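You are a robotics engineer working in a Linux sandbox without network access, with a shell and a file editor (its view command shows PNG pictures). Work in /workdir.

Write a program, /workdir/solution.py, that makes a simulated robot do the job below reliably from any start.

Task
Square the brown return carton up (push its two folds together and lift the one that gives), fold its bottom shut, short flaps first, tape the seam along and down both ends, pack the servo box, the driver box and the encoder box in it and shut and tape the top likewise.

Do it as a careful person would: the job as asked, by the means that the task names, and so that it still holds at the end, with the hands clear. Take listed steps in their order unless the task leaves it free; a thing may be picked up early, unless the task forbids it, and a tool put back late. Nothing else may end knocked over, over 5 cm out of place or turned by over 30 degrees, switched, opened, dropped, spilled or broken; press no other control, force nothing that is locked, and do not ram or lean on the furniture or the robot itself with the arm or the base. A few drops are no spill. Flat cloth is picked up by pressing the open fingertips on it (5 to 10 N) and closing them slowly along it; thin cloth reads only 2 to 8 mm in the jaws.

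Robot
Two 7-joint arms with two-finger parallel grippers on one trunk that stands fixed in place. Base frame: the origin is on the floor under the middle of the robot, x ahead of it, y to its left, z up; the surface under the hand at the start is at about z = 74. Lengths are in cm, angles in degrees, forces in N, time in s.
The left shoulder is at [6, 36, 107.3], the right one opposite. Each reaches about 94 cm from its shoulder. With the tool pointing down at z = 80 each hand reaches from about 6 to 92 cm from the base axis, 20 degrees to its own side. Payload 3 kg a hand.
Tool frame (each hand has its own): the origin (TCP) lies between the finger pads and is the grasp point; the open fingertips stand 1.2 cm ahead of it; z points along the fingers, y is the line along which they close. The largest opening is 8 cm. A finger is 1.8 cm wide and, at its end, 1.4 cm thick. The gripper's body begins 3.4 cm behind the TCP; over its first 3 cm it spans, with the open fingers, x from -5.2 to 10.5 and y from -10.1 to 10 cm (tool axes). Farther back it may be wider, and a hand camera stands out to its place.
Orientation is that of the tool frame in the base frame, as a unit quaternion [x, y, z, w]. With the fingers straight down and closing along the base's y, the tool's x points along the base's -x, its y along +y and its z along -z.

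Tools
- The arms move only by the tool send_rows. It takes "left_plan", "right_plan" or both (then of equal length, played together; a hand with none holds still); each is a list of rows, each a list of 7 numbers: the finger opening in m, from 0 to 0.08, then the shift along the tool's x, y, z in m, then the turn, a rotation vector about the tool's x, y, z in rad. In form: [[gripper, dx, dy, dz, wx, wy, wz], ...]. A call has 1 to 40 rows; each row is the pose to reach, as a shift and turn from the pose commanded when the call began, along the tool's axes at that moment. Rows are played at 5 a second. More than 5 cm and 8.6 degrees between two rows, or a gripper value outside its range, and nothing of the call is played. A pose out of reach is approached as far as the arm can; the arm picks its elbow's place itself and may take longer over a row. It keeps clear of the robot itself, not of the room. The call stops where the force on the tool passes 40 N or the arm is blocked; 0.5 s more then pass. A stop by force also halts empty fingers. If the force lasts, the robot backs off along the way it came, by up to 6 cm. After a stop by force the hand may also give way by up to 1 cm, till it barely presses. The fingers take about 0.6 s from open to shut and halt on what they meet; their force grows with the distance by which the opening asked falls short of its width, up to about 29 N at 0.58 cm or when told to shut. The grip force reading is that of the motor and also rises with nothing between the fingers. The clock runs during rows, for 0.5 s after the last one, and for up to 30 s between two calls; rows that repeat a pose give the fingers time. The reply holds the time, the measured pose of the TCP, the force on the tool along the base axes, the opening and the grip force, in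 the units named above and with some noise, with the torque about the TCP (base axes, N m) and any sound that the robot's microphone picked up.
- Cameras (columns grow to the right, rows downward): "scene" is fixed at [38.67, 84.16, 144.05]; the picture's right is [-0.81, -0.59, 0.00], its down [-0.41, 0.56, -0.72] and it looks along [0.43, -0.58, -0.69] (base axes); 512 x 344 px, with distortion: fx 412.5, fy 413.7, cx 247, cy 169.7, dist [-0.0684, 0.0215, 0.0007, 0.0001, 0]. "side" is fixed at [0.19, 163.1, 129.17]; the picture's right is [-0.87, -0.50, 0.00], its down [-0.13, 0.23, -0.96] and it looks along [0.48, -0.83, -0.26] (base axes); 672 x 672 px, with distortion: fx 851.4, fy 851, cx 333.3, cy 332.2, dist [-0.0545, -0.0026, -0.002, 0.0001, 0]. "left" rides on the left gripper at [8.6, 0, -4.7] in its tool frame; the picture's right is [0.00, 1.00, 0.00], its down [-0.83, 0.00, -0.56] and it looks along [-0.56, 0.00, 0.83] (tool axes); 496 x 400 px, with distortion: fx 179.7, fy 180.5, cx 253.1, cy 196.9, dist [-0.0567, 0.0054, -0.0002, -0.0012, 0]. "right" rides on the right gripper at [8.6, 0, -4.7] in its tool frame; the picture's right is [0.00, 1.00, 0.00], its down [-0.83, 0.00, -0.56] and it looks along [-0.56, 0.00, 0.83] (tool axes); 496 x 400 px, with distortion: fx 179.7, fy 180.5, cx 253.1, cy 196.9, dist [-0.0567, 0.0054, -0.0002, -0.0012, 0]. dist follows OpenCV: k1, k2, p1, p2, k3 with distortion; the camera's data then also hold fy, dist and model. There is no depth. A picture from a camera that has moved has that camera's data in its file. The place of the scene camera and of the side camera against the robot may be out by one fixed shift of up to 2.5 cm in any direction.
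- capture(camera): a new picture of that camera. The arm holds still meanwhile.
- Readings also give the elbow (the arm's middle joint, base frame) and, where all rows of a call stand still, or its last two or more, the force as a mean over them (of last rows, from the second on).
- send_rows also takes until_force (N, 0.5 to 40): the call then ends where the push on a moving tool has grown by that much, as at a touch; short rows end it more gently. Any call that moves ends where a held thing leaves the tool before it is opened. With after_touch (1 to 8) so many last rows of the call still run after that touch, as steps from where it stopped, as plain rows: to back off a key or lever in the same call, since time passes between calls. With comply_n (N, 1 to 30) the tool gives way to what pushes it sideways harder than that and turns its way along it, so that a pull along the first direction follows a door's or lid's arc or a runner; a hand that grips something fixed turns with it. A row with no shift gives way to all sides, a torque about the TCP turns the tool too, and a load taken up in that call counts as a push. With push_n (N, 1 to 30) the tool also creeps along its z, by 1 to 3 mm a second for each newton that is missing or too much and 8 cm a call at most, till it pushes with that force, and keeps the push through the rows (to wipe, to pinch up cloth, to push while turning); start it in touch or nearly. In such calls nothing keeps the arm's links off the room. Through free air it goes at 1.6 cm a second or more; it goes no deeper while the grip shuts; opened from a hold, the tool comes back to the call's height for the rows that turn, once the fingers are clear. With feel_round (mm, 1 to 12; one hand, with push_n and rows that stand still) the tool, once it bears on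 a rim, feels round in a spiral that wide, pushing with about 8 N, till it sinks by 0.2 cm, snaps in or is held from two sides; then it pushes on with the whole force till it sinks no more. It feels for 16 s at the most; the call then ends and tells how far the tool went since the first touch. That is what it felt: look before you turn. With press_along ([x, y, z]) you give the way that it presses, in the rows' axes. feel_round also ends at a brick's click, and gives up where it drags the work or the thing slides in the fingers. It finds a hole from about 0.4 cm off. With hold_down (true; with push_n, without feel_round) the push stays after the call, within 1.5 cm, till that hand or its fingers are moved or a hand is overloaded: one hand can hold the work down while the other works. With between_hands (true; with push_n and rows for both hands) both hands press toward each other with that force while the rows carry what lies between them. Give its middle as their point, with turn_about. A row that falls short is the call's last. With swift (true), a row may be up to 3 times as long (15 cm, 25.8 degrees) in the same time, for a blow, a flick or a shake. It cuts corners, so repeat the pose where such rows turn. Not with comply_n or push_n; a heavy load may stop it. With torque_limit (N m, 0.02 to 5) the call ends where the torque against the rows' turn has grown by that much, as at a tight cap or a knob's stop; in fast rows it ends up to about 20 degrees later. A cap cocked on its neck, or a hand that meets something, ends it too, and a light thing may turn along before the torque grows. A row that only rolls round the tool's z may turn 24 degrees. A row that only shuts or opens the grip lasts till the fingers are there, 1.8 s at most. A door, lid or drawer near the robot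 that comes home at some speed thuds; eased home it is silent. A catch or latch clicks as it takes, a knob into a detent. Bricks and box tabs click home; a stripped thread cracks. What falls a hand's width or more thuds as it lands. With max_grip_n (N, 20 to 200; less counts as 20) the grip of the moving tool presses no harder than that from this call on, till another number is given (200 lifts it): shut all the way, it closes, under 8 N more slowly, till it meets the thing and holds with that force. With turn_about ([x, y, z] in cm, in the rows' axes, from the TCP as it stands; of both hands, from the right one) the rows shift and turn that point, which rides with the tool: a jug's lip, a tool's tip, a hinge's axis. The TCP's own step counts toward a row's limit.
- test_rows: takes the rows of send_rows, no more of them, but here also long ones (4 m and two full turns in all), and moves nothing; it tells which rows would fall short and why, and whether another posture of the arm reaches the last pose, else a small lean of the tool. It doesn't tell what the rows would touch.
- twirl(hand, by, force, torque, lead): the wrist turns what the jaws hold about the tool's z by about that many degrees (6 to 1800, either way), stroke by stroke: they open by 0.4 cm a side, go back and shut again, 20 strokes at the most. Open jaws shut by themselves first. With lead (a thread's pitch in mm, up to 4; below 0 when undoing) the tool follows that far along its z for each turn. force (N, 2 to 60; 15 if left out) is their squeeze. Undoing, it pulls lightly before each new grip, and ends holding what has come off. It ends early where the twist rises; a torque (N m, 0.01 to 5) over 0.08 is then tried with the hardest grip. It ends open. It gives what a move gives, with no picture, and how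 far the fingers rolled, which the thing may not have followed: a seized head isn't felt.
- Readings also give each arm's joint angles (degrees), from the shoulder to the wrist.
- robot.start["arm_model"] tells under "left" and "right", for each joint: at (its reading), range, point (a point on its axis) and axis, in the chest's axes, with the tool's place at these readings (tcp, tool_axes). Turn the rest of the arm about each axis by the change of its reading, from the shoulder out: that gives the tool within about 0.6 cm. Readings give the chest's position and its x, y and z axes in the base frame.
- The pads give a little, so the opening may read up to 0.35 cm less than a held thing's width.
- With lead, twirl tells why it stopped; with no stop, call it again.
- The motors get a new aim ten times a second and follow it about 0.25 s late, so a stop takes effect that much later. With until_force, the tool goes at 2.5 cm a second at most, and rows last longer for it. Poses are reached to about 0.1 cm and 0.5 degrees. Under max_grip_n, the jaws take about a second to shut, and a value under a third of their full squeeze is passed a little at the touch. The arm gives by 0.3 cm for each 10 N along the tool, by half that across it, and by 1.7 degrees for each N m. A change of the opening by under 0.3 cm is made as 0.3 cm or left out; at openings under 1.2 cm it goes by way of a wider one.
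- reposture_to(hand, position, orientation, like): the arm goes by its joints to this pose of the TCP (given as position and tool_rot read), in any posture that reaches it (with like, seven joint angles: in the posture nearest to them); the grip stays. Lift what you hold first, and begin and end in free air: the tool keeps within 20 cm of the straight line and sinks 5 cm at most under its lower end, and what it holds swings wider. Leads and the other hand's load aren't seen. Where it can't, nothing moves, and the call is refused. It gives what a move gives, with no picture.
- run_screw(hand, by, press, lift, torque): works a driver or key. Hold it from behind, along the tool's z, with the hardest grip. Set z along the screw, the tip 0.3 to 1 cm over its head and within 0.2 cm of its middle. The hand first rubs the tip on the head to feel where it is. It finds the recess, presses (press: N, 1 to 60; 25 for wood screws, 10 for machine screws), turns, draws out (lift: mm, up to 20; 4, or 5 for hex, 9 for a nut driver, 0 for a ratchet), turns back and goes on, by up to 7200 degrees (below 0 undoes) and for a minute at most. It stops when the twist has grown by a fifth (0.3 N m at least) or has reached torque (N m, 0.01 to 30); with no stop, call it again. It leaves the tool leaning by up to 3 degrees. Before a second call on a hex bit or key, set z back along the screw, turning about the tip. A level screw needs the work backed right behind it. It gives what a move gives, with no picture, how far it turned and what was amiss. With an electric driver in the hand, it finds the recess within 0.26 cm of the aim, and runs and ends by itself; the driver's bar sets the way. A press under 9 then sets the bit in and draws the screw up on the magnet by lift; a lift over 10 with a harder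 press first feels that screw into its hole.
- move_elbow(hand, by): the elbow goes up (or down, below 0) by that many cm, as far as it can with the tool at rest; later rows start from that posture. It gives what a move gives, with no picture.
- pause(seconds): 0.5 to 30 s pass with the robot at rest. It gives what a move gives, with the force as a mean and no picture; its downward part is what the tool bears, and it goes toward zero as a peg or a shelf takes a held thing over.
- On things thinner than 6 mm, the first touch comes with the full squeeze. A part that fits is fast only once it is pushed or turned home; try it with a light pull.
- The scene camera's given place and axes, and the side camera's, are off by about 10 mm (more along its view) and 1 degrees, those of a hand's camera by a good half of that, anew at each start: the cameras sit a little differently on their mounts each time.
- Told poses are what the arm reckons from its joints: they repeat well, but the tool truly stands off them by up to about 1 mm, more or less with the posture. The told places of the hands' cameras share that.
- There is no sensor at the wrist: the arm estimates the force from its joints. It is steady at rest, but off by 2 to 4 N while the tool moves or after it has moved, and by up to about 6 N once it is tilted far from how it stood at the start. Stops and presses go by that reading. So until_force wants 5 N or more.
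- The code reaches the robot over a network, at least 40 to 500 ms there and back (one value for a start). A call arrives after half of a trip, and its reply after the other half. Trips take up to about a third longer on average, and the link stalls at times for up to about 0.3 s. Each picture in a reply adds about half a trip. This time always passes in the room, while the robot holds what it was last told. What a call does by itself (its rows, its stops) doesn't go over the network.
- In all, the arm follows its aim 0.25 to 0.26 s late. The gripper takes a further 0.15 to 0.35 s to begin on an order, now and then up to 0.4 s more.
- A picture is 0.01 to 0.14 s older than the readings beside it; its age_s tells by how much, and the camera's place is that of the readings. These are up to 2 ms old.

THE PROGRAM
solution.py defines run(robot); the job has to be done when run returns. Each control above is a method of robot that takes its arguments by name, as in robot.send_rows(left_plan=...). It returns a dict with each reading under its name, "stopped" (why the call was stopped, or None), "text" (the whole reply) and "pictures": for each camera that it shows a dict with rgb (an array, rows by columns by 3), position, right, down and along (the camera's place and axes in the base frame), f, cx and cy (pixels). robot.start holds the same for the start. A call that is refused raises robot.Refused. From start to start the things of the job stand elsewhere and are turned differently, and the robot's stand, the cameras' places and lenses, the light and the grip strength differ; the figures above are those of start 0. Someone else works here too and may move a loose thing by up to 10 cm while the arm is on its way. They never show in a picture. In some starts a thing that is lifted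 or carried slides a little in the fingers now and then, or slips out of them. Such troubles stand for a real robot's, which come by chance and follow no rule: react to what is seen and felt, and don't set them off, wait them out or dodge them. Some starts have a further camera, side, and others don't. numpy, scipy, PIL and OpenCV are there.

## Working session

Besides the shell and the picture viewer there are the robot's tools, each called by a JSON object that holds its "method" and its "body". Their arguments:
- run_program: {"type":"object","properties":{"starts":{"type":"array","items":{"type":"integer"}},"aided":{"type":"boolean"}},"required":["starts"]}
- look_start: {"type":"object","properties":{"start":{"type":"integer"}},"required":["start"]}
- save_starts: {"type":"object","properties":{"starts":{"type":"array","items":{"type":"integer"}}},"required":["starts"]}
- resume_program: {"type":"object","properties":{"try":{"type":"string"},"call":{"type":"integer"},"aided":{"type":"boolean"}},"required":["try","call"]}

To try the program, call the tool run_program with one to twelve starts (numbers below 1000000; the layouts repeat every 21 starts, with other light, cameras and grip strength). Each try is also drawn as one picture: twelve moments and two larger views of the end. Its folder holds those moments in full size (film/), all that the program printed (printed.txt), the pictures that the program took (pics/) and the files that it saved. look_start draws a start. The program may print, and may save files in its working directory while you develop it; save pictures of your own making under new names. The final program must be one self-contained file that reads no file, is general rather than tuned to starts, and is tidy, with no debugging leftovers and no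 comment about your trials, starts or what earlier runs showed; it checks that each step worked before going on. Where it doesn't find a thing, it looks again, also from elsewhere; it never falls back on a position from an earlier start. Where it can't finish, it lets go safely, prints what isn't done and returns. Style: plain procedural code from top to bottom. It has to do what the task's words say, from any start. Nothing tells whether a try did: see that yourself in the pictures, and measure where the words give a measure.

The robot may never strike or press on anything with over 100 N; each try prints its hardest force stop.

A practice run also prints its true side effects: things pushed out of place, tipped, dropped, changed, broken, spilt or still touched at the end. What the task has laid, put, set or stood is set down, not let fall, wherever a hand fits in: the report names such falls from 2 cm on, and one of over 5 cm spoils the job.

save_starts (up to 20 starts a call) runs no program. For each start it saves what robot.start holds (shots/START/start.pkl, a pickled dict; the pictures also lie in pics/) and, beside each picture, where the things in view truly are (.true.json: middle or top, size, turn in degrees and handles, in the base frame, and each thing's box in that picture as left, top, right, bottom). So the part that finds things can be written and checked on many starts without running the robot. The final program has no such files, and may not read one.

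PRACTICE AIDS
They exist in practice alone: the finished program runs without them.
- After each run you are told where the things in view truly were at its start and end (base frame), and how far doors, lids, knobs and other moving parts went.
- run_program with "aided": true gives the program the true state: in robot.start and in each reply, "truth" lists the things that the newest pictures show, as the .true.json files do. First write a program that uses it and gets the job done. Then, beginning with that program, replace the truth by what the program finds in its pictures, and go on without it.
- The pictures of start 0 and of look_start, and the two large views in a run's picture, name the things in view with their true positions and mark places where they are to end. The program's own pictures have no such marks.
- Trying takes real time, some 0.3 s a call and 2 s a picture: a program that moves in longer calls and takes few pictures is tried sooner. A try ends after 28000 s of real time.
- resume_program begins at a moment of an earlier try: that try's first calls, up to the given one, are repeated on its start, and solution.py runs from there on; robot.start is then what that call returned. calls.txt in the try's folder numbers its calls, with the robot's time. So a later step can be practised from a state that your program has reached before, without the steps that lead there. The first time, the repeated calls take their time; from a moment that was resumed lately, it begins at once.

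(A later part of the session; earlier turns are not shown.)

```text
start 222: the program ran to its end; ended at 1295 s after 466 calls; force stops 0; side effects: none; picture: runs/101_start222/film.png
truly, at the start (base frame, cm): servo box middle [67.4, 52.8, 76.1], turned -96.0 degrees; brown return carton inside top [66.4, 34.3, 81.3], turned -80.0 degrees; driver box middle [88.3, 55.9, 75.5], turned 1.0 degrees; encoder box middle [63.0, -19.5, 75.7], turned -36.0 degrees; brown return carton left bottom flap middle [62.1, 36.6, 74.8], turned to 0.0 degrees (shut 90.0, open 0.0); brown return carton front bottom flap middle [62.3, 33.6, 74.2], turned to 0.0 degrees (shut 90.0, open 0.0); brown return carton right bottom flap middle [65.5, 16.9, 74.4], turned to -0.0 degrees (shut 90.0, open 0.0); brown return carton back bottom flap middle [64.6, 19.8, 75.1], turned to 0.0 degrees (shut 90.0, open 0.0); brown return carton left wall middle [69.8, 37.9, 74.8], turned to 2.0 degrees (shut 90.0, open 0.0); red tape gun middle [76.9, 0.0, 76.9], turned 12.0 degrees; brown return carton right wall middle [73.1, 18.2, 74.4], turned to 2.0 degrees (shut 90.0, open 0.0); brown return carton back wall middle [72.6, 21.2, 75.1], turned to 178.0 degrees (shut 90.0, open 0.0); brown return carton left top flap middle [77.4, 39.2, 74.8], turned to 0.0 degrees (shut 90.0, open 0.0); brown return carton front top flap middle [78.3, 36.3, 74.2], turned to 0.0 degrees (shut 90.0, open 0.0); brown return carton right top flap middle [80.8, 19.5, 74.4], turned to -0.0 degrees (shut 90.0, open 0.0); brown return carton back top flap middle [80.6, 22.5, 75.1], turned to 0.0 degrees (shut 90.0, open 0.0)
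truly, at the end (base frame, cm): brown return carton middle [70.8, 21.9, 78.7], turned -92.0 degrees; servo box middle [64.3, 28.3, 76.8], turned 175.0 degrees; brown return carton inside top [63.6, 22.2, 74.8], turned -92.0 degrees; driver box middle [63.9, 16.0, 76.2], turned -4.0 degrees; encoder box middle [63.9, 21.4, 76.2], turned 178.0 degrees; brown return carton left top flap middle [63.9, 28.8, 82.9], turned to 90.0 degrees (shut 90.0, open 0.0); brown return carton left wall middle [64.0, 32.4, 78.7], turned to 90.3 degrees (shut 90.0, open 0.0); brown return carton back top flap middle [60.0, 22.4, 83.3], turned to 90.2 degrees (shut 90.0, open 0.0); brown return carton front top flap middle [67.2, 22.0, 83.3], turned to 90.3 degrees (shut 90.0, open 0.0); brown return carton back wall middle [56.4, 22.6, 78.7], turned to 89.7 degrees (shut 90.0, open 0.0); brown return carton left bottom flap middle [63.9, 28.8, 74.5], turned to 89.7 degrees (shut 90.0, open 0.0); brown return carton right top flap middle [63.4, 15.6, 82.9], turned to 90.0 degrees (shut 90.0, open 0.0); brown return carton back bottom flap middle [60.0, 22.4, 74.2], turned to 90.0 degrees (shut 90.0, open 0.0); brown return carton front bottom flap middle [67.2, 22.0, 74.2], turned to 90.0 degrees (shut 90.0, open 0.0); brown return carton right wall middle [63.2, 12.0, 78.7], turned to 90.3 degrees (shut 90.0, open 0.0); brown return carton right bottom flap middle [63.4, 15.6, 74.5], turned to 89.7 degrees (shut 90.0, open 0.0)
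truly, parts that move: brown return carton left bottom flap turns from 90 (shut) to 0 (open) degrees: 0 at the start, 0 to 159.9 on the way, 89.7 at the end; brown return carton front bottom flap turns from 90 (shut) to 0 (open) degrees: 0 at the start, 0 to 90.6 on the way, 90 at the end; brown return carton right bottom flap turns from 90 (shut) to 0 (open) degrees: -0 at the start, -0 to 156.6 on the way, 89.7 at the end; brown return carton back bottom flap turns from 90 (shut) to 0 (open) degrees: 0 at the start, 0 to 90.7 on the way, 90 at the end; brown return carton left wall turns from 90 (shut) to 0 (open) degrees: 2 at the start, 2 to 131.4 on the way, 90.3 at the end; brown return carton right wall turns from 90 (shut) to 0 (open) degrees: 2 at the start, 2 to 131.4 on the way, 90.3 at the end; brown return carton back wall turns from 90 (shut) to 0 (open) degrees: 178 at the start, 48.6 to 178 on the way, 89.7 at the end; brown return carton left top flap turns from 90 (shut) to 0 (open) degrees: 0 at the start, -141.6 to 122.8 on the way, 90 at the end
While 13: 294 the driver box has been moved
DONE

start 223: the program ran to its end; ended at 1081 s after 423 calls; force stops 0; side effects: none; picture: runs/101_start223/film.png
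truly, at the start (base frame, cm): brown return carton middle [72.3, 36.8, 74.2], turned -90.0 degrees; servo box middle [77.0, 56.6, 76.1], turned 119.0 degrees; brown return carton inside top [68.4, 36.8, 81.3], turned -90.0 degrees; driver box middle [72.4, 72.7, 75.5], turned 87.0 degrees; encoder box middle [76.8, -21.0, 75.7], turned -41.0 degrees; brown return carton right bottom flap middle [64.7, 19.7, 74.4], turned to -0.0 degrees (shut 90.0, open 0.0); brown return carton back bottom flap middle [64.3, 22.7, 75.1], turned to 0.0 degrees (shut 90.0, open 0.0); brown return carton left bottom flap middle [64.6, 39.8, 74.8], turned to 0.0 degrees (shut 90.0, open 0.0); brown return carton front bottom flap middle [64.2, 36.7, 74.2], turned to 0.0 degrees (shut 90.0, open 0.0)
truly, at the end (base frame, cm): brown return carton middle [75.7, 26.3, 78.7], turned -93.0 degrees; servo box middle [69.4, 32.3, 76.8], turned 0.0 degrees; brown return carton inside top [68.5, 26.7, 74.8], turned -93.0 degrees; driver box middle [69.1, 20.4, 76.2], turned -2.0 degrees; encoder box middle [69.6, 26.0, 76.0], turned 178.0 degrees; brown return carton left top flap middle [68.8, 33.2, 82.9], turned to 89.6 degrees (shut 90.0, open 0.0); brown return carton back top flap middle [64.9, 26.7, 83.3], turned to 89.6 degrees (shut 90.0, open 0.0); brown return carton left wall middle [68.9, 36.8, 78.7], turned to 89.3 degrees (shut 90.0, open 0.0); brown return carton front top flap middle [72.1, 26.5, 83.3], turned to 89.6 degrees (shut 90.0, open 0.0); brown return carton back wall middle [61.3, 26.9, 78.7], turned to 90.7 degrees (shut 90.0, open 0.0); brown return carton left bottom flap middle [68.8, 33.2, 74.5], turned to 89.7 degrees (shut 90.0, open 0.0); brown return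 carton right top flap middle [68.1, 20.0, 82.9], turned to 89.6 degrees (shut 90.0, open 0.0); brown return carton back bottom flap middle [64.9, 26.7, 74.2], turned to 90.0 degrees (shut 90.0, open 0.0); brown return carton front bottom flap middle [72.1, 26.5, 74.2], turned to 90.0 degrees (shut 90.0, open 0.0); brown return carton right wall middle [68.0, 16.4, 78.7], turned to 89.3 degrees (shut 90.0, open 0.0); brown return carton right bottom flap middle [68.1, 20.0, 74.5], turned to 89.7 degrees (shut 90.0, open 0.0)
truly, parts that move: brown return carton right bottom flap turns from 90 (shut) to 0 (open) degrees: -0 at the start, -0 to 151.3 on the way, 89.7 at the end; brown return carton back bottom flap turns from 90 (shut) to 0 (open) degrees: 0 at the start, 0 to 90.1 on the way, 90 at the end; brown return carton left bottom flap turns from 90 (shut) to 0 (open) degrees: 0 at the start, 0 to 163 on the way, 89.7 at the end; brown return carton front bottom flap turns from 90 (shut) to 0 (open) degrees: 0 at the start, 0 to 90 on the way, 90 at the end; brown return carton left wall turns from 90 (shut) to 0 (open) degrees: 2 at the start, 2 to 131.2 on the way, 89.3 at the end; brown return carton left top flap turns from 90 (shut) to 0 (open) degrees: 0 at the start, -137.9 to 123.2 on the way, 89.6 at the end; brown return carton front top flap turns from 90 (shut) to 0 (open) degrees: 0 at the start, -99.9 to 89.6 on the way, 89.6 at the end; brown return carton back wall turns from 90 (shut) to 0 (open) degrees: 178 at the start, 48.8 to 178 on the way, 90.7 at the end
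DONE

start 224: the program ran to its end; ended at 1137 s after 453 calls; force stops 0; side effects: none; picture: runs/101_start224/film.png
truly, at the start (base frame, cm): brown return carton middle [74.4, 26.5, 74.2], turned -102.0 degrees; servo box middle [82.9, 61.6, 76.1], turned 24.0 degrees; brown return carton inside top [70.6, 27.2, 81.3], turned -102.0 degrees; driver box middle [77.2, 45.1, 75.5], turned 27.0 degrees; encoder box middle [81.8, -26.1, 75.7], turned -163.0 degrees; brown return carton right bottom flap middle [63.4, 11.4, 74.4], turned to -0.0 degrees (shut 90.0, open 0.0); brown return carton back bottom flap middle [63.6, 14.4, 75.1], turned to 0.0 degrees (shut 90.0, open 0.0); brown return carton back wall middle [71.6, 12.7, 75.1], turned to 178.0 degrees (shut 90.0, open 0.0); brown return carton back top flap middle [79.6, 11.1, 75.1], turned to 0.0 degrees (shut 90.0, open 0.0); red tape gun middle [83.2, -5.1, 76.9], turned -2.0 degrees; brown return carton front bottom flap middle [66.5, 28.1, 74.2], turned to 0.0 degrees (shut 90.0, open 0.0); brown return carton left bottom flap middle [67.5, 31.0, 74.8], turned to 0.0 degrees (shut 90.0, open 0.0); brown return carton left wall middle [75.0, 29.4, 74.8], turned to 2.0 degrees (shut 90.0, open 0.0); brown return carton front top flap middle [82.4, 24.8, 74.2], turned to 0.0 degrees (shut 90.0, open 0.0); brown return carton left top flap middle [82.6, 27.8, 74.8], turned to 0.0 degrees (shut 90.0, open 0.0)
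truly, at the end (base frame, cm): brown return carton middle [75.5, 17.4, 78.7], turned -91.0 degrees; servo box middle [68.8, 24.0, 76.8], turned -2.0 degrees; brown return carton inside top [68.3, 17.6, 74.8], turned -91.0 degrees; driver box middle [68.7, 11.4, 76.2], turned 177.0 degrees; brown return carton left top flap middle [68.5, 24.3, 82.9], turned to 90.0 degrees (shut 90.0, open 0.0); brown return carton left wall middle [68.6, 27.9, 78.7], turned to 90.5 degrees (shut 90.0, open 0.0); brown return carton back top flap middle [64.7, 17.8, 83.3], turned to 90.3 degrees (shut 90.0, open 0.0); brown return carton front top flap middle [72.0, 17.5, 83.3], turned to 90.3 degrees (shut 90.0, open 0.0); brown return carton back wall middle [61.2, 17.9, 78.7], turned to 89.5 degrees (shut 90.0, open 0.0); brown return carton left bottom flap middle [68.5, 24.3, 74.5], turned to 89.7 degrees (shut 90.0, open 0.0); brown return carton back bottom flap middle [64.7, 17.8, 74.2], turned to 90.0 degrees (shut 90.0, open 0.0); brown return carton right top flap middle [68.2, 11.1, 82.9], turned to 90.0 degrees (shut 90.0, open 0.0); brown return carton right wall middle [68.1, 7.5, 78.7], turned to 90.5 degrees (shut 90.0, open 0.0); brown return carton front bottom flap middle [72.0, 17.5, 74.2], turned to 90.0 degrees (shut 90.0, open 0.0)
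truly, parts that move: brown return carton right bottom flap turns from 90 (shut) to 0 (open) degrees: -0 at the start, -0 to 151.3 on the way, 89.7 at the end; brown return carton back bottom flap turns from 90 (shut) to 0 (open) degrees: 0 at the start, 0 to 90.6 on the way, 90 at the end; brown return carton back wall turns from 90 (shut) to 0 (open) degrees: 178 at the start, 45 to 178 on the way, 89.5 at the end; brown return carton back top flap turns from 90 (shut) to 0 (open) degrees: 0 at the start, -105.7 to 90.4 on the way, 90.3 at the end; brown return carton front bottom flap turns from 90 (shut) to 0 (open) degrees: 0 at the start, 0 to 90.4 on the way, 90 at the end; brown return carton left bottom flap turns from 90 (shut) to 0 (open) degrees: 0 at the start, 0 to 160 on the way, 89.7 at the end; brown return carton left wall turns from 90 (shut) to 0 (open) degrees: 2 at the start, 2 to 135 on the way, 90.5 at the end; brown return carton front top flap turns from 90 (shut) to 0 (open) degrees: 0 at the start, -94.5 to 90.3 on the way, 90.3 at the end
DONE

start 225: the program ran to its end; ended at 1097 s after 434 calls; force stops 0; side effects: none; picture: runs/101_start225/film.png
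truly, at the start (base frame, cm): brown return carton middle [72.3, 36.0, 74.2], turned -90.0 degrees; servo box middle [62.4, 60.4, 76.1], turned -167.0 degrees; brown return carton inside top [68.3, 36.0, 81.3], turned -90.0 degrees; driver box middle [81.2, 57.5, 75.5], turned 130.0 degrees; encoder box middle [63.4, -12.8, 75.7], turned -80.0 degrees; brown return carton right bottom flap middle [64.5, 19.0, 74.4], turned to -0.0 degrees (shut 90.0, open 0.0); brown return carton back bottom flap middle [64.2, 22.0, 75.1], turned to 0.0 degrees (shut 90.0, open 0.0); red tape gun middle [75.2, 2.4, 76.9], turned 2.0 degrees; brown return carton back wall middle [72.3, 22.0, 75.1], turned to 178.0 degrees (shut 90.0, open 0.0); brown return carton back top flap middle [80.4, 22.0, 75.1], turned to 0.0 degrees (shut 90.0, open 0.0); brown return carton front bottom flap middle [64.2, 36.0, 74.2], turned to 0.0 degrees (shut 90.0, open 0.0); brown return carton left bottom flap middle [64.5, 39.0, 74.8], turned to 0.0 degrees (shut 90.0, open 0.0); brown return carton left wall middle [72.3, 39.0, 74.8], turned to 2.0 degrees (shut 90.0, open 0.0)
truly, at the end (base frame, cm): brown return carton middle [70.7, 23.9, 78.7], turned -92.0 degrees; servo box middle [64.6, 30.4, 76.8], turned -3.0 degrees; brown return carton inside top [63.5, 24.1, 74.8], turned -92.0 degrees; driver box middle [64.3, 17.8, 76.2], turned -2.0 degrees; encoder box middle [63.9, 23.2, 76.2], turned -3.0 degrees; brown return carton left top flap middle [63.7, 30.8, 82.9], turned to 90.0 degrees (shut 90.0, open 0.0); brown return carton left wall middle [63.8, 34.3, 78.7], turned to 90.1 degrees (shut 90.0, open 0.0); brown return carton back top flap middle [59.9, 24.3, 83.3], turned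 to 90.2 degrees (shut 90.0, open 0.0); brown return carton front top flap middle [67.1, 24.0, 83.3], turned to 90.3 degrees (shut 90.0, open 0.0); brown return carton back wall middle [56.3, 24.4, 78.7], turned to 89.9 degrees (shut 90.0, open 0.0); brown return carton left bottom flap middle [63.7, 30.8, 74.5], turned to 89.7 degrees (shut 90.0, open 0.0); brown return carton right top flap middle [63.3, 17.5, 82.9], turned to 90.0 degrees (shut 90.0, open 0.0); brown return carton back bottom flap middle [59.9, 24.3, 74.2], turned to 90.0 degrees (shut 90.0, open 0.0); brown return carton front bottom flap middle [67.1, 24.0, 74.2], turned to 90.0 degrees (shut 90.0, open 0.0); brown return carton right wall middle [63.1, 14.0, 78.7], turned to 90.1 degrees (shut 90.0, open 0.0); brown return carton right bottom flap middle [63.3, 17.5, 74.5], turned to 89.7 degrees (shut 90.0, open 0.0)
truly, parts that move: brown return carton right bottom flap turns from 90 (shut) to 0 (open) degrees: -0 at the start, -0 to 158.1 on the way, 89.7 at the end; brown return carton back bottom flap turns from 90 (shut) to 0 (open) degrees: 0 at the start, 0 to 90.7 on the way, 90 at the end; brown return carton back wall turns from 90 (shut) to 0 (open) degrees: 178 at the start, 48.7 to 178 on the way, 89.9 at the end; brown return carton back top flap turns from 90 (shut) to 0 (open) degrees: 0 at the start, -102.2 to 90.2 on the way, 90.2 at the end; brown return carton front bottom flap turns from 90 (shut) to 0 (open) degrees: 0 at the start, 0 to 90.7 on the way, 90 at the end; brown return carton left bottom flap turns from 90 (shut) to 0 (open) degrees: 0 at the start, 0 to 159.2 on the way, 89.7 at the end; brown return carton left wall turns from 90 (shut) to 0 (open) degrees: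 2 at the start, 2 to 131.3 on the way, 90.1 at the end; brown return carton left top flap turns from 90 (shut) to 0 (open) degrees: 0 at the start, -137 to 122.8 on the way, 90 at the end
DONE

start 226: the program ran to its end; ended at 1172 s after 439 calls; force stops 0; side effects: none; picture: runs/101_start226/film.png
truly, at the start (base frame, cm): brown return carton middle [75.6, 30.0, 74.2], turned -121.0 degrees; servo box middle [69.3, 50.1, 76.1], turned -92.0 degrees; brown return carton inside top [72.2, 32.0, 81.3], turned -121.0 degrees; driver box middle [85.1, 48.6, 75.5], turned -164.0 degrees; encoder box middle [64.6, -15.6, 75.7], turned -53.0 degrees; brown return carton right bottom flap middle [60.1, 19.5, 74.4], turned to -0.0 degrees (shut 90.0, open 0.0); brown return carton right wall middle [66.7, 15.5, 74.4], turned to 2.0 degrees (shut 90.0, open 0.0); brown return carton back bottom flap middle [61.3, 22.3, 75.1], turned to 0.0 degrees (shut 90.0, open 0.0); red tape gun middle [76.6, 0.0, 76.9], turned 2.0 degrees; brown return carton back wall middle [68.3, 18.0, 75.1], turned to 178.0 degrees (shut 90.0, open 0.0); brown return carton right top flap middle [73.3, 11.4, 74.4], turned to -0.0 degrees (shut 90.0, open 0.0); brown return carton back top flap middle [75.2, 13.8, 75.1], turned to 0.0 degrees (shut 90.0, open 0.0); brown return carton front bottom flap middle [68.6, 34.2, 74.2], turned to 0.0 degrees (shut 90.0, open 0.0); brown return carton left bottom flap middle [70.5, 36.6, 74.8], turned to 0.0 degrees (shut 90.0, open 0.0)
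truly, at the end (base frame, cm): brown return carton middle [70.5, 21.9, 78.7], turned -91.0 degrees; servo box middle [63.9, 28.5, 76.8], turned 179.0 degrees; brown return carton inside top [63.4, 22.0, 74.8], turned -91.0 degrees; driver box middle [63.7, 16.0, 76.2], turned 175.0 degrees; encoder box middle [64.3, 21.5, 76.0], turned -1.0 degrees; brown return carton left top flap middle [63.4, 28.7, 82.9], turned to 89.7 degrees (shut 90.0, open 0.0); brown return carton left wall middle [63.5, 32.3, 78.7], turned to 90.4 degrees (shut 90.0, open 0.0); brown return carton back top flap middle [59.7, 22.2, 83.3], turned to 90.0 degrees (shut 90.0, open 0.0); brown return carton front top flap middle [67.0, 22.0, 83.3], turned to 89.7 degrees (shut 90.0, open 0.0); brown return carton back wall middle [56.2, 22.3, 78.7], turned to 89.6 degrees (shut 90.0, open 0.0); brown return carton left bottom flap middle [63.4, 28.7, 74.5], turned to 89.7 degrees (shut 90.0, open 0.0); brown return carton right top flap middle [63.3, 15.5, 82.9], turned to 89.7 degrees (shut 90.0, open 0.0); brown return carton back bottom flap middle [59.7, 22.2, 74.2], turned to 90.0 degrees (shut 90.0, open 0.0); brown return carton front bottom flap middle [67.0, 22.0, 74.2], turned to 90.0 degrees (shut 90.0, open 0.0); brown return carton right wall middle [63.2, 11.9, 78.7], turned to 90.4 degrees (shut 90.0, open 0.0); red tape gun middle [76.9, -0.1, 76.9], turned 2.0 degrees
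truly, parts that move: brown return carton right bottom flap turns from 90 (shut) to 0 (open) degrees: -0 at the start, -0 to 151.8 on the way, 89.7 at the end; brown return carton right wall turns from 90 (shut) to 0 (open) degrees: 2 at the start, 2 to 130.7 on the way, 90.4 at the end; brown return carton back bottom flap turns from 90 (shut) to 0 (open) degrees: 0 at the start, 0 to 90 on the way, 90 at the end; brown return carton back wall turns from 90 (shut) to 0 (open) degrees: 178 at the start, 49.3 to 178 on the way, 89.6 at the end; brown return carton right top flap turns from 90 (shut) to 0 (open) degrees: -0 at the start, -136.7 to 126.7 on the way, 89.7 at the end; brown return carton back top flap turns from 90 (shut) to 0 (open) degrees: 0 at the start, -102.7 to 90 on the way, 90 at the end; brown return carton front bottom flap turns from 90 (shut) to 0 (open) degrees: 0 at the start, 0 to 90.2 on the way, 90 at the end; brown return carton left bottom flap turns from 90 (shut) to 0 (open) degrees: 0 at the start, 0 to 162.3 on the way, 89.7 at the end
DONE

start 227: the program ran to its end; ended at 873 s after 390 calls; force stops 0; side effects: none; picture: runs/101_start227/film.png
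truly, at the start (base frame, cm): brown return carton middle [70.8, 38.4, 74.2], turned -112.0 degrees; servo box middle [61.6, 70.7, 76.1], turned 102.0 degrees; brown return carton inside top [67.1, 39.9, 81.3], turned -112.0 degrees; driver box middle [83.3, 67.5, 75.5], turned 32.0 degrees; encoder box middle [63.0, -22.4, 75.7], turned -22.0 degrees; brown return carton right bottom flap middle [57.3, 25.5, 74.4], turned to -0.0 degrees (shut 90.0, open 0.0); brown return carton back bottom flap middle [58.1, 28.4, 75.1], turned to 0.0 degrees (shut 90.0, open 0.0); brown return carton back wall middle [65.6, 25.4, 75.1], turned to 178.0 degrees (shut 90.0, open 0.0); red tape gun middle [74.4, 5.4, 76.9], turned 3.0 degrees; brown return carton back top flap middle [73.2, 22.4, 75.1], turned to 0.0 degrees (shut 90.0, open 0.0)
truly, at the end (base frame, cm): brown return carton middle [56.2, 18.8, 85.6], turned -92.0 degrees; servo box middle [61.6, 70.7, 76.1], turned 102.0 degrees; brown return carton inside top [63.4, 18.6, 89.6], turned -92.0 degrees; driver box middle [83.3, 67.5, 75.5], turned 32.0 degrees; encoder box middle [63.0, -22.4, 75.7], turned -22.0 degrees; brown return carton left bottom flap middle [63.5, 25.0, 89.5], turned to 95.5 degrees (shut 90.0, open 0.0); brown return carton left wall middle [63.7, 28.6, 85.6], turned to 88.1 degrees (shut 90.0, open 0.0); brown return carton front bottom flap middle [59.0, 18.7, 92.5], turned to 50.5 degrees (shut 90.0, open 0.0); brown return carton back bottom flap middle [67.8, 18.1, 92.5], turned to 50.2 degrees (shut 90.0, open 0.0); brown return carton left top flap middle [63.7, 28.6, 77.9], turned to 0.0 degrees (shut 90.0, open 0.0); brown return carton back wall middle [70.6, 18.0, 85.6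], turned to 91.9 degrees (shut 90.0, open 0.0); brown return carton right bottom flap middle [63.3, 11.8, 89.6], turned to 94.3 degrees (shut 90.0, open 0.0); brown return carton right wall middle [63.1, 8.2, 85.6], turned to 88.1 degrees (shut 90.0, open 0.0); brown return carton front top flap middle [56.3, 18.8, 77.5], turned to 1.1 degrees (shut 90.0, open 0.0); brown return carton back top flap middle [70.6, 18.0, 77.5], turned to -0.7 degrees (shut 90.0, open 0.0); brown return carton right top flap middle [63.1, 8.2, 77.9], turned to -0.0 degrees (shut 90.0, open 0.0)
truly, parts that move: brown return carton right bottom flap turns from 90 (shut) to 0 (open) degrees: -0 at the start, -0 to 156.8 on the way, 94.3 at the end; brown return carton back bottom flap turns from 90 (shut) to 0 (open) degrees: 0 at the start, 0 to 85.5 on the way, 50.2 at the end; brown return carton back wall turns from 90 (shut) to 0 (open) degrees: 178 at the start, 48 to 178 on the way, 91.9 at the end; brown return carton back top flap turns from 90 (shut) to 0 (open) degrees: 0 at the start, -4 to 2.6 on the way, -0.7 at the end; brown return carton left bottom flap turns from 90 (shut) to 0 (open) degrees: 0 at the start, 0 to 158.6 on the way, 95.5 at the end; brown return carton front bottom flap turns from 90 (shut) to 0 (open) degrees: 0 at the start, 0 to 85.9 on the way, 50.5 at the end; brown return carton left wall turns from 90 (shut) to 0 (open) degrees: 2 at the start, 2 to 132 on the way, 88.1 at the end; brown return carton left top flap turns from 90 (shut) to 0 (open) degrees: 0 at the start, 0 to 0 on the way, 0 at the end
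While 8: 147 the tape did not unroll
While 8: 172 the tape did not unroll
While 8: 189 stopped in row 1 (right hand): the held thing left the tool; the comma
While 8: 298 the tape gun was not found
While 8: the tape gun was not found

start 228: the program ran to its end; ended at 1210 s after 462 calls; force stops 0; side effects: none; picture: runs/101_start228/film.png
truly, at the start (base frame, cm): brown return carton middle [72.3, 36.0, 74.2], turned -90.0 degrees; servo box middle [71.1, 73.2, 76.1], turned -125.0 degrees; brown return carton inside top [68.3, 36.0, 81.3], turned -90.0 degrees; driver box middle [70.1, 57.4, 75.5], turned 20.0 degrees; encoder box middle [64.6, -15.7, 75.7], turned -48.0 degrees; red tape gun middle [75.2, 2.4, 76.9], turned 2.0 degrees; brown return carton right bottom flap middle [64.5, 19.0, 74.4], turned to -0.0 degrees (shut 90.0, open 0.0); brown return carton back bottom flap middle [64.2, 22.0, 75.1], turned to 0.0 degrees (shut 90.0, open 0.0); brown return carton back wall middle [72.3, 22.0, 75.1], turned to 178.0 degrees (shut 90.0, open 0.0); brown return carton back top flap middle [80.4, 22.0, 75.1], turned to 0.0 degrees (shut 90.0, open 0.0); brown return carton left bottom flap middle [64.5, 39.0, 74.8], turned to 0.0 degrees (shut 90.0, open 0.0); brown return carton front bottom flap middle [64.2, 36.0, 74.2], turned to 0.0 degrees (shut 90.0, open 0.0)
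truly, at the end (base frame, cm): brown return carton middle [70.8, 24.1, 78.7], turned -92.0 degrees; servo box middle [64.1, 30.8, 76.8], turned 178.0 degrees; brown return carton inside top [63.6, 24.4, 74.8], turned -92.0 degrees; driver box middle [63.7, 18.2, 76.2], turned 177.0 degrees; encoder box middle [63.6, 23.5, 76.2], turned -3.0 degrees; brown return carton left top flap middle [63.8, 31.0, 82.9], turned to 90.0 degrees (shut 90.0, open 0.0); brown return carton left wall middle [64.0, 34.6, 78.7], turned to 90.3 degrees (shut 90.0, open 0.0); brown return carton back top flap middle [60.0, 24.6, 83.3], turned to 90.3 degrees (shut 90.0, open 0.0); brown return carton front top flap middle [67.2, 24.2, 83.3], turned to 90.3 degrees (shut 90.0, open 0.0); brown return carton back wall middle [56.4, 24.8, 78.7], turned to 89.7 degrees (shut 90.0, open 0.0); brown return carton left bottom flap middle [63.8, 31.0, 74.5], turned to 89.7 degrees (shut 90.0, open 0.0); brown return carton right top flap middle [63.3, 17.8, 82.9], turned to 90.0 degrees (shut 90.0, open 0.0); brown return carton back bottom flap middle [60.0, 24.6, 74.2], turned to 90.0 degrees (shut 90.0, open 0.0); brown return carton front bottom flap middle [67.2, 24.2, 74.2], turned to 90.0 degrees (shut 90.0, open 0.0); brown return carton right wall middle [63.1, 14.3, 78.7], turned to 90.3 degrees (shut 90.0, open 0.0); brown return carton right bottom flap middle [63.3, 17.8, 74.5], turned to 89.7 degrees (shut 90.0, open 0.0)
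truly, parts that move: brown return carton right bottom flap turns from 90 (shut) to 0 (open) degrees: -0 at the start, -0 to 155.2 on the way, 89.7 at the end; brown return carton back bottom flap turns from 90 (shut) to 0 (open) degrees: 0 at the start, 0 to 90.6 on the way, 90 at the end; brown return carton back wall turns from 90 (shut) to 0 (open) degrees: 178 at the start, 46 to 178 on the way, 89.7 at the end; brown return carton back top flap turns from 90 (shut) to 0 (open) degrees: 0 at the start, -104 to 90.4 on the way, 90.3 at the end; brown return carton left bottom flap turns from 90 (shut) to 0 (open) degrees: 0 at the start, 0 to 157.6 on the way, 89.7 at the end; brown return carton front bottom flap turns from 90 (shut) to 0 (open) degrees: 0 at the start, 0 to 90.7 on the way, 90 at the end; brown return carton left wall turns from 90 (shut) to 0 (open) degrees: 2 at the start, 2 to 134 on the way, 90.3 at the end; brown return carton left top flap turns from 90 (shut) to 0 (open) degrees: 0 at the start, -136.9 to 122.9 on the way, 90 at the end
While 14: 315 the encoder box has been moved
DONE

start 229: the program ran to its end; ended at 1101 s after 434 calls; force stops 0; side effects: none; picture: runs/101_start229/film.png
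truly, at the start (base frame, cm): brown return carton middle [65.7, 34.4, 74.2], turned -72.0 degrees; servo box middle [61.9, 66.1, 76.1], turned -133.0 degrees; brown return carton inside top [62.0, 33.1, 81.3], turned -72.0 degrees; driver box middle [83.2, 45.7, 75.5], turned -131.0 degrees; encoder box middle [65.7, -16.8, 75.7], turned 45.0 degrees; red tape gun middle [71.7, 1.5, 76.9], turned -1.0 degrees; brown return carton back bottom flap middle [62.3, 18.6, 75.1], turned to 0.0 degrees (shut 90.0, open 0.0); brown return carton back wall middle [70.1, 21.1, 75.1], turned to 178.0 degrees (shut 90.0, open 0.0); brown return carton back top flap middle [77.8, 23.6, 75.1], turned to 0.0 degrees (shut 90.0, open 0.0); brown return carton left bottom flap middle [57.4, 34.8, 74.8], turned to 0.0 degrees (shut 90.0, open 0.0); brown return carton front bottom flap middle [58.0, 31.9, 74.2], turned to 0.0 degrees (shut 90.0, open 0.0); brown return carton left wall middle [64.8, 37.2, 74.8], turned to 2.0 degrees (shut 90.0, open 0.0)
truly, at the end (base frame, cm): brown return carton middle [70.5, 23.4, 78.7], turned -93.0 degrees; servo box middle [64.1, 30.6, 76.9], turned 179.0 degrees; brown return carton inside top [63.3, 23.8, 74.9], turned -93.0 degrees; driver box middle [64.0, 17.8, 76.3], turned 177.0 degrees; encoder box middle [64.5, 23.1, 76.1], turned 177.0 degrees; brown return carton left top flap middle [63.8, 30.3, 83.0], turned to 89.7 degrees (shut 90.0, open 0.0); brown return carton left wall middle [63.9, 33.9, 78.8], turned to 88.9 degrees (shut 90.0, open 0.0); brown return carton back top flap middle [59.8, 23.8, 83.4], turned to 90.0 degrees (shut 90.0, open 0.0); brown return carton front top flap middle [67.0, 23.6, 83.3], turned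 to 89.9 degrees (shut 90.0, open 0.0); brown return carton back wall middle [56.2, 24.0, 78.9], turned to 91.1 degrees (shut 90.0, open 0.0); brown return carton left bottom flap middle [63.7, 30.3, 74.6], turned to 89.6 degrees (shut 90.0, open 0.0); brown return carton right top flap middle [63.0, 17.1, 83.0], turned to 89.7 degrees (shut 90.0, open 0.0); brown return carton back bottom flap middle [59.7, 23.8, 74.3], turned to 89.3 degrees (shut 90.0, open 0.0); brown return carton front bottom flap middle [66.9, 23.6, 74.2], turned to 89.3 degrees (shut 90.0, open 0.0); brown return carton right wall middle [62.8, 13.5, 78.8], turned to 88.9 degrees (shut 90.0, open 0.0); red tape gun middle [71.9, 1.8, 76.9], turned -1.0 degrees
truly, parts that move: brown return carton back bottom flap turns from 90 (shut) to 0 (open) degrees: 0 at the start, 0 to 89.3 on the way, 89.3 at the end; brown return carton back wall turns from 90 (shut) to 0 (open) degrees: 178 at the start, 49.3 to 178 on the way, 91.1 at the end; brown return carton back top flap turns from 90 (shut) to 0 (open) degrees: 0 at the start, -108.7 to 90 on the way, 90 at the end; brown return carton left bottom flap turns from 90 (shut) to 0 (open) degrees: 0 at the start, 0 to 158.3 on the way, 89.6 at the end; brown return carton front bottom flap turns from 90 (shut) to 0 (open) degrees: 0 at the start, 0 to 89.3 on the way, 89.3 at the end; brown return carton left wall turns from 90 (shut) to 0 (open) degrees: 2 at the start, 2 to 130.7 on the way, 88.9 at the end; brown return carton left top flap turns from 90 (shut) to 0 (open) degrees: 0 at the start, -137.8 to 123.7 on the way, 89.7 at the end; brown return carton front top flap turns from 90 (shut) to 0 (open) degrees: 0 at the start, -104.8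 to 89.9 on the way, 89.9 at the end
DONE

start 230: the program ran to its end; ended at 1429 s after 540 calls; force stops 0; side effects: none; picture: runs/101_start230/film.png
truly, at the start (base frame, cm): servo box middle [76.7, 67.7, 76.1], turned 133.0 degrees; brown return carton inside top [78.6, 37.2, 81.3], turned 141.0 degrees; driver box middle [62.9, 64.1, 75.5], turned -41.0 degrees; encoder box middle [61.5, -13.4, 75.7], turned -143.0 degrees; brown return carton right top flap middle [58.0, 38.8, 74.4], turned to -0.0 degrees (shut 90.0, open 0.0); brown return carton back top flap middle [60.1, 36.6, 75.1], turned to 0.0 degrees (shut 90.0, open 0.0); brown return carton right wall middle [62.9, 44.9, 74.4], turned to 2.0 degrees (shut 90.0, open 0.0); brown return carton back wall middle [65.2, 42.9, 75.1], turned to 178.0 degrees (shut 90.0, open 0.0); brown return carton right bottom flap middle [67.8, 50.9, 74.4], turned to -0.0 degrees (shut 90.0, open 0.0); brown return carton back bottom flap middle [70.4, 49.3, 75.1], turned to 0.0 degrees (shut 90.0, open 0.0); brown return carton front top flap middle [71.0, 27.8, 74.2], turned to 0.0 degrees (shut 90.0, open 0.0); brown return carton left top flap middle [73.6, 26.2, 74.8], turned to 0.0 degrees (shut 90.0, open 0.0); brown return carton left wall middle [78.4, 32.2, 74.8], turned to 2.0 degrees (shut 90.0, open 0.0)
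truly, at the end (base frame, cm): brown return carton middle [70.8, 29.1, 78.7], turned -92.0 degrees; servo box middle [64.3, 35.7, 76.8], turned 0.0 degrees; brown return carton inside top [63.6, 29.4, 74.8], turned -92.0 degrees; driver box middle [64.2, 23.3, 76.2], turned 179.0 degrees; encoder box middle [64.2, 28.7, 76.2], turned -2.0 degrees; brown return carton left top flap middle [63.9, 35.9, 82.9], turned to 89.8 degrees (shut 90.0, open 0.0); brown return carton back top flap middle [60.0, 29.4, 83.3], turned to 90.1 degrees (shut 90.0, open 0.0); brown return carton left wall middle [64.0, 39.5, 78.7], turned to 89.4 degrees (shut 90.0, open 0.0); brown return carton front top flap middle [67.2, 29.2, 83.3], turned to 90.1 degrees (shut 90.0, open 0.0); brown return carton back wall middle [56.4, 29.5, 78.7], turned to 90.6 degrees (shut 90.0, open 0.0); brown return carton right top flap middle [63.3, 22.7, 82.9], turned to 89.8 degrees (shut 90.0, open 0.0); brown return carton left bottom flap middle [63.9, 35.9, 74.5], turned to 89.7 degrees (shut 90.0, open 0.0); brown return carton back bottom flap middle [60.0, 29.4, 74.2], turned to 90.0 degrees (shut 90.0, open 0.0); brown return carton front bottom flap middle [67.2, 29.2, 74.2], turned to 90.0 degrees (shut 90.0, open 0.0); brown return carton right wall middle [63.2, 19.1, 78.7], turned to 89.4 degrees (shut 90.0, open 0.0); brown return carton right bottom flap middle [63.3, 22.7, 74.5], turned to 89.7 degrees (shut 90.0, open 0.0)
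truly, parts that move: brown return carton right top flap turns from 90 (shut) to 0 (open) degrees: -0 at the start, -138.3 to 126.1 on the way, 89.8 at the end; brown return carton back top flap turns from 90 (shut) to 0 (open) degrees: 0 at the start, -100.5 to 90.1 on the way, 90.1 at the end; brown return carton right wall turns from 90 (shut) to 0 (open) degrees: 2 at the start, 2 to 130.5 on the way, 89.4 at the end; brown return carton back wall turns from 90 (shut) to 0 (open) degrees: 178 at the start, 49.5 to 178 on the way, 90.6 at the end; brown return carton right bottom flap turns from 90 (shut) to 0 (open) degrees: -0 at the start, -0 to 156.5 on the way, 89.7 at the end; brown return carton back bottom flap turns from 90 (shut) to 0 (open) degrees: 0 at the start, 0 to 90.1 on the way, 90 at the end; brown return carton front top flap turns from 90 (shut) to 0 (open) degrees: 0 at the start, -94.1 to 90.1 on the way, 90.1 at the end; brown return carton left top flap turns from 90 (shut) to 0 (open) degrees: 0 at the start, -136.8 to 123.1 on the way, 89.8 at the end
While 3: 32 stopped in row 5 (right hand): the held thing left the tool; the comma
While 8: 178 stopped in row 2 (right hand): the held thing left the tool; the comma
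While 12: 319 stopped in row 19 (left hand): the held thing left the tool; the comma
DONE
```

```bash
cd /workdir; dev/sm 101; sed -n '/#### 8/,$p' runs/101_start227/log.txt | cut -c1-190 | head -95
```

```text
101_start1003 17 t=1229  slide 11.9 slides 4 grip 39.3
  T@3 call 48: 3 48 stopped in row 6 (right hand): the held thing left the tool; the commanded pose is now the measur
101_start1005 17 t=1157  slide 0.4 slides 4 grip 41.0
  T@12 call 265: 12 265 stopped in row 4 (left hand): the held thing left the tool; the commanded pose is now the measu
101_start221 17 t=1080 tap67 slide 0.2 slides 4 grip 24.3
101_start222 17 t=1295 fla65 bot52 pdri15 slide 0.2 slides 4 grip 39.2
  E@5   found flat carton [63.7  18.45] -86 s0.65 err [-7.81 -9.65] -6.0
  E@5   found flat carton [63.52 17.75] -92 s0.77 err [ -7.99 -10.36] -11.6
  T@13 call 293: 13 294 the driver box has been moved
  E@13   found driver box [85.53 58.4 ] -1 s0.68 err [0.03 0.1 ] -3.6
  E@14   found inside driver box [ 63.1   9.6 178.7] s0.83 err [-0.07  0.91] 0.7
101_start223 17 t=1081  slide 0.7 slides 4 grip 37.2
  E@14   found inside encoder box [ 69.6  13.7 358.5] s0.86 err [ 0.27 -0.83] -0.5
101_start224 17 t=1137 penc49 slide 0.6 slides 4 grip 39.0
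101_start225 17 t=1097  slide 0.2 slides 4 grip 36.3
101_start226 17 t=1172  slide 0.2 slides 4 grip 26.4
101_start227 8 t=297  slide 21.8 slides 2 grip 45.6
  T@8 call 147: 8 147 the tape did not unroll
  T@8 call 172: 8 172 the tape did not unroll
  S@8 189 roll:1552 L58.5, ng left the tool; the commanded pose is now the measured one
  T@8 call 189: 8 189 stopped in row 1 (right hand): the held thing left the tool; the commanded pose is now the measu
  T@8 call 298: 8 298 the tape gun was not found
  T@8 call 390: 8 390 the tape gun was not found
101_start228 17 t=1210 penc14 bot52 top52 slide 0.5 slides 5 grip 25.0
  T@14 call 314: 14 315 the encoder box has been moved
101_start229 17 t=1101 fla59 bot52 hal51 top51 slide 0.5 slides 5 grip 25.1
101_start230 17 t=1429 enc61 slide 17.8 slides 4 grip 34.2
  T@3 call 32: 3 32 stopped in row 5 (right hand): the held thing left the tool; the commanded pose is now the measur
  T@8 call 178: 8 178 stopped in row 2 (right hand): the held thing left the tool; the commanded pose is now the measu
  S@12 319 pack:1010 L73.5, ng left the tool; the commanded pose is now the measured one
  T@12 call 319: 12 319 stopped in row 19 (left hand): the held thing left the tool; the commanded pose is now the meas
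#### 8 folding its bottom shut t=297
115 look_down:673 R79.6,-11.4,96.7 F1,-1,-1 |   
117 look_down:673 R78.0,-8.5,96.1 F-0,1,-1 | bt=2  
   found tape gun [81.27 -7.32] -0 s0.79 err [-0.13  0.18] -0.1
119 pick_up:842 R77.0,-9.1,82.0 F-0,-0,1 o4.99 |   
121 pick_up:845 R77.0,-9.1,76.9 F0,2,-1 o4.99 |   
122 shut_jaws:836 R77.0,-9.1,76.9 F1,1,-0 o2.21 | sw16.6,0.1  
   grip right 45.3
123 take_gun:1070 R76.9,-9.1,79.4 F0,2,-4 o2.21 | sw16.7,0.1  
124 wait_with_gun:1463 L52.4,31.6,110.4 F0,0,0 q-14,-22,14 R77.0,-9.1,83.6 F-1,-2,-7 o2.18 q25,48,-4 | sw28.7,0.2  
125 place_elbow:237 L52.4,31.6,110.4 F0,0,-0 q-14,-22,14 R76.9,-9.1,83.5 F-0,0,-4 o2.14 q5,50,20 | sw28.6,0.2  
126 wait_with_gun:1465 L52.3,31.6,110.4 F0,0,-0 q-14,-22,14 R83.0,-22.4,83.5 F-2,0,-3 o2.14 q-13,56,29 | sw29.9,0.3  
127 press_flaps:1494 L64.0,26.9,97.1 F-2,2,0 | sw29.6,0.3  
128 press_on:1483 L64.2,27.0,92.5 F0,2,16 | C56.7,18.7,85.6_y-89_t90 bb=76 fb=82 ft=3 sw29.6,0.2  
129 slide_carton:1525 L58.0,-0.6,92.1 F-2,4,12 q93,36,-55 | C64.9,-10.0,85.5_y-12_t90 bb=83 bt=-4 fb=85 ft=11 lw=93  
130 lift_off:1499 L57.9,-0.7,97.6 F-1,-0,1 q101,32,-64 | C65.2,-9.1,85.6_y-7_t90 bb=46 fb=49 lw=89 sw29.5,0.3  
131 carton_views:764 L73.3,10.9,109.8 F-1,1,-0 q35,38,-30 | sw29.6,0.3  
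133 carton_views:764 L53.7,7.2,110.1 F0,1,2 q68,-9,-36 |   
   carton bottom [66.19 -1.99] 172 sh-1 s0.68 [92 89 44 49] err [ 0.05 -0.01] -0.6 true [96, 94, 46, 49]
135 press_flaps:1494 L58.7,-1.0,97.0 F-0,1,1 q74,19,-39 | sw29.6,0.2  
136 press_on:1483 L58.6,-1.2,92.3 F-1,-0,15 q71,25,-36 | C65.2,-9.0,85.6_y-7_t90 bb=83 fb=80 sw29.7,0.2  
137 run_tape:1578 R77.4,-3.1,114.0 F-5,-1,-5 o2.14 q-32,49,72 | bb=85 fb=82 sw31.7,0.3  
138 roll:1552 R79.5,-3.9,102.8 F-3,0,-3 o2.14 q-28,60,66 | sw30.3,0.3  
139 roll:1552 R77.8,-3.6,102.9 F-1,-0,-2 o2.14 q-30,59,68 | sw30.5,0.4  
140 roll:1552 R76.7,-3.5,106.4 F0,0,-5 o2.14 q-32,55,70 | sw30.2,0.3  
141 roll:1552 R77.5,-3.6,102.8 F-2,0,-2 o2.14 q-30,59,68 | bb=84 sw27.1,0.2  
142 roll:1552 R76.4,-3.5,106.4 F1,-2,-4 o2.18 q-32,55,70 | bb=85 sw27.6,0.3  
143 roll:1552 R77.7,-2.4,102.8 F-2,-0,-3 o2.14 q-28,60,68 | C65.2,-8.9,85.6_y-7_t90 sw23.5,0.3  
144 roll:1552 R76.6,-2.3,106.5 F0,-0,-4 o2.18 q-30,55,70 | sw25.1,0.3  
145 roll:1552 R77.3,-4.8,102.8 F0,-0,-4 o2.14 q-32,59,68 | sw22.2,0.3  
146 roll:1552 R76.2,-4.8,106.4 F-0,-1,-4 o2.18 q-34,54,71 | sw23.3,0.3  
147 roll:1552 R78.6,-4.9,106.4 F-4,-0,-2 o2.14 q-31,55,67 | sw22.5,0.4  
TROUBLE 8 147 the tape did not unroll
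148 shut_jaws:836 | sw22.5,0.3  
   grip right 45.1
149 rest:249 L58.1,46.0,105.7 F-3,-1,2 q59,-6,-69 | bb=50 fb=49 sw22.4,0.4  
150 place_elbow:237 L58.0,46.0,106.0 F-1,-0,1 R78.6,-5.0,106.4 F-3,-1,-4 o2.14 q-31,55,66 |   
151 wait_with_gun:1463 L58.0,46.0,106.0 F-1,-0,-0 q-8,-2,-3 R82.6,-21.2,104.8 F-2,1,-3 o2.14 q-21,42,43 | sw35.6,0.6  
152 wait_with_gun:1463 L58.0,46.0,106.0 F-1,0,-0 q-8,-2,-3 R83.0,-22.6,103.6 F-1,1,-5 o2.14 q-19,43,41 | sw35.1,0.6  
153 wait_with_gun:1465 L58.0,46.0,106.0 F-1,-0,-1 q-8,-2,-3 R83.1,-22.7,83.7 F0,0,-2 o2.18 q-15,58,32 | sw31.4,0.5  
154 wait_with_gun:1463 L58.0,46.0,106.0 F-1,-1,-1 q-8,-2,-3 R83.1,-22.7,83.7 F0,0,-2 o2.14 q-15,58,32 |   
155 wait_with_gun:1465 L58.0,46.0,106.0 F-1,-1,-1 q-8,-2,-3 R83.1,-22.7,83.7 F0,0,-3 o2.14 q-15,58,32 |   
156 carton_views:764 L73.4,10.8,109.8 F-1,0,-1 q2,37,22 | sw31.2,0.5  
158 carton_views:764 L53.9,7.3,110.1 F-0,-1,1 q9,-7,21 | sw30.7,0.5  
   carton bottom [66.19 -1.63] 173 sh0 s0.69 [92 88 48 49] err [-0.02  0.16] 0.4 true [96, 94, 50, 49]
160 press_flaps:1494 L58.6,-0.8,97.1 F0,-0,0 | sw31.2,0.5  
161 press_on:1483 L58.6,-0.8,92.3 F2,-1,16 | C65.2,-8.8,85.6_y-7_t90 bb=83 fb=82 sw31.1,0.5  
162 run_tape:1578 R77.5,-2.6,113.8 F-4,0,-2 o2.14 q-32,53,74 | bb=84 fb=83 sw35.1,0.6  
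163 roll:1552 R79.5,-3.4,102.8 F-4,0,-2 o2.14 q-29,63,68 | sw35.3,0.6  
164 roll:1552 R78.0,-3.2,102.9 F-4,-1,-4 o2.14 q-31,62,70 | sw31.2,0.5  
165 roll:1552 L58.6,-0.9,92.2 F-3,-1,16 R76.8,-3.1,106.4 F-2,-2,-4 o2.14 q-33,58,72 | sw30.9,0.6  
166 roll:1552 R77.5,-3.1,102.8 F-4,-1,-2 o2.14 q-31,62,71 | sw27.6,0.5  
167 roll:1552 R76.5,-3.1,106.5 F1,-1,-4 o2.14 q-34,58,73 | sw28.0,0.6  
168 roll:1552 R77.7,-1.9,102.8 F-2,0,-2 o2.14 q-29,62,70 | sw24.5,0.5  
169 roll:1552 R76.6,-1.9,106.4 F2,-0,-4 o2.18 q-32,59,72 | C65.2,-8.8,85.6_y-6_t90 lw=88 sw25.0,0.5  
170 roll:1552 R77.4,-4.3,102.9 F-2,-1,-1 o2.14 q-33,62,71 | C65.2,-8.7,85.6_y-6_t90 sw22.6,0.5  
171 roll:1552 R76.3,-4.3,106.4 F2,-3,-3 o2.18 q-35,58,73 | sw22.9,0.5  
172 roll:1552 R78.7,-4.5,106.4 F-3,-2,-2 o2.14 q-32,58,70 | sw20.9,0.5  
TROUBLE 8 172 the tape did not unroll
173 shut_jaws:836 |   
   grip right 45.6
174 rest:249 L58.1,46.0,105.6 F1,-0,1 | bb=50 fb=49 sw20.7,0.5  
175 wait_with_gun:1463 L58.1,46.0,105.6 F0,-2,2 q-9,-2,-2 R82.7,-21.5,104.3 F-0,2,-4 o2.14 q-24,45,48 | sw38.6,0.9  
176 wait_with_gun:1463 L58.1,46.1,105.6 F0,-1,1 q-9,-2,-2 R82.9,-22.4,103.5 F-1,1,-3 o2.14 q-23,46,47 | sw38.5,0.8  
177 place_elbow:237 L58.1,46.0,105.6 F1,0,1 q-9,-2,-2 R83.0,-22.4,103.5 F-1,0,-5 o2.14 q-2,37,16 | sw38.9,0.9  
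178 wait_with_gun:1465 L58.1,46.0,105.6 F1,-0,1 q-9,-2,-2 R82.9,-22.5,83.4 F-1,-0,-3 o2.18 q-0,52,12 | sw30.4,0.6  
179 wait_with_gun:1463 L58.1,46.0,105.6 F1,-0,1 q-9,-2,-2 R83.0,-22.5,83.4 F-0,-0,-3 o2.18 q-0,52,12 | sw30.3,0.7  
180 wait_with_gun:1465 L58.1,46.0,105.6 F1,-0,1 q-9,-2,-2 R83.0,-22.5,83.4 F0,-0,-3 o2.18 q-0,52,12 | sw30.2,0.7  
181 carton_views:764 L73.4,11.1,109.8 F-0,2,1 | sw30.1,0.7  
183 carton_views:764 L53.9,7.6,110.0 F0,-0,0 | sw30.2,0.7  
   carton bottom [66.15 -1.51] 174 sh1 s0.70 [91 89 46 49] err [-0.01  0.07] -0.4 true [96, 94, 50, 49]
185 press_flaps:1494 L58.5,-0.7,97.1 F1,-1,2 |   
186 press_on:1483 L58.5,-0.8,92.3 F2,-1,14 | C65.2,-8.6,85.6_y-6_t90 bb=82 fb=81 sw30.1,0.7  
187 press_on:1487 L58.5,-0.8,92.2 F2,-2,15 | bb=85 fb=84 sw30.8,0.6  
188 run_tape:1578 R77.5,-2.3,113.8 F-3,1,-3 o2.14 q-15,34,46 | bb=86 fb=85 sw36.5,0.9  
189 roll:1552 L58.5,-0.8,92.5 F0,-2,6 R77.8,-2.4,113.5 F-4,-0,2 o0.00 q-15,35,45 | C65.0,-8.6,85.6_y-6_t90 bb=80 fb=77 sw-82.5,-21.7 thud stopped in row 1 (right hand): the held thing left t
TROUBLE 8 189 stopped in row 1 (right hand): the held thing left the tool; the commanded pose is now the measured one
190 shut_jaws:836 | sw-82.5,-21.8  
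   grip right 34.1
191 rest:249 L58.0,46.0,105.7 F-1,-1,1 | bb=50 fb=50 sw-82.5,-21.7  
192 rest:249 R58.0,-25.0,105.9 F-2,2,-0 q-19,-2,30 |   
193 place_elbow:237 L58.0,46.0,105.7 F-0,0,1 R58.0,-25.0,106.0 F-2,1,-0 |   
194 rest:249 |   
195 carton_views:764 L73.3,11.2,109.8 F-0,-0,1 | [red t_81.6,6.4,78.6_y-82_t90]  
197 carton_views:764 L53.9,7.8,110.0 F0,-1,0 |   
   carton bottom [66.05 -1.48] 173 sh1 s0.69 [88 89 47 50] err [0.03 0.01] -0.8 true [96, 94, 50, 50]
199 press_flaps:1494 L62.9,-1.2,97.2 F0,0,1 |   
200 press_on:1483 L62.9,-1.2,92.4 F1,-1,14 | bb=81 fb=80  
201 press_on:1487 L63.0,-1.2,92.2 F1,-1,14 | bb=84 fb=83  
202 slide_carton:1525 L63.7,21.0,92.0 F4,-2,11 q-59,59,75 | C56.5,18.6,85.5_y-90_t90 bb=85 fb=86 ft=11 [red t_81.7,6.4,78.6_y-82_t90]  
203 lift_off:1499 L63.5,21.1,97.5 F1,-0,0 q-62,56,80 | C56.2,18.8,85.6_y-92_t90 bb=50 fb=50  
204 carton_views:758 L52.9,31.9,110.4 F1,-0,0 q-112,42,121 R51.8,4.8,110.4 F-1,-0,-0 |   
   carton bottom [63.17 18.73] 89 sh1 s0.57 [107  86  50  48] err [-0.19  0.41] 1.1 true [96, 94, 50, 50]
207 rest:249 L58.0,46.0,106.0 F-0,-0,1 q-109,14,102 |   
208 place_elbow:237 L58.0,46.0,106.0 F0,-1,1 R51.8,4.8,110.4 F-2,-0,-1 |   
```

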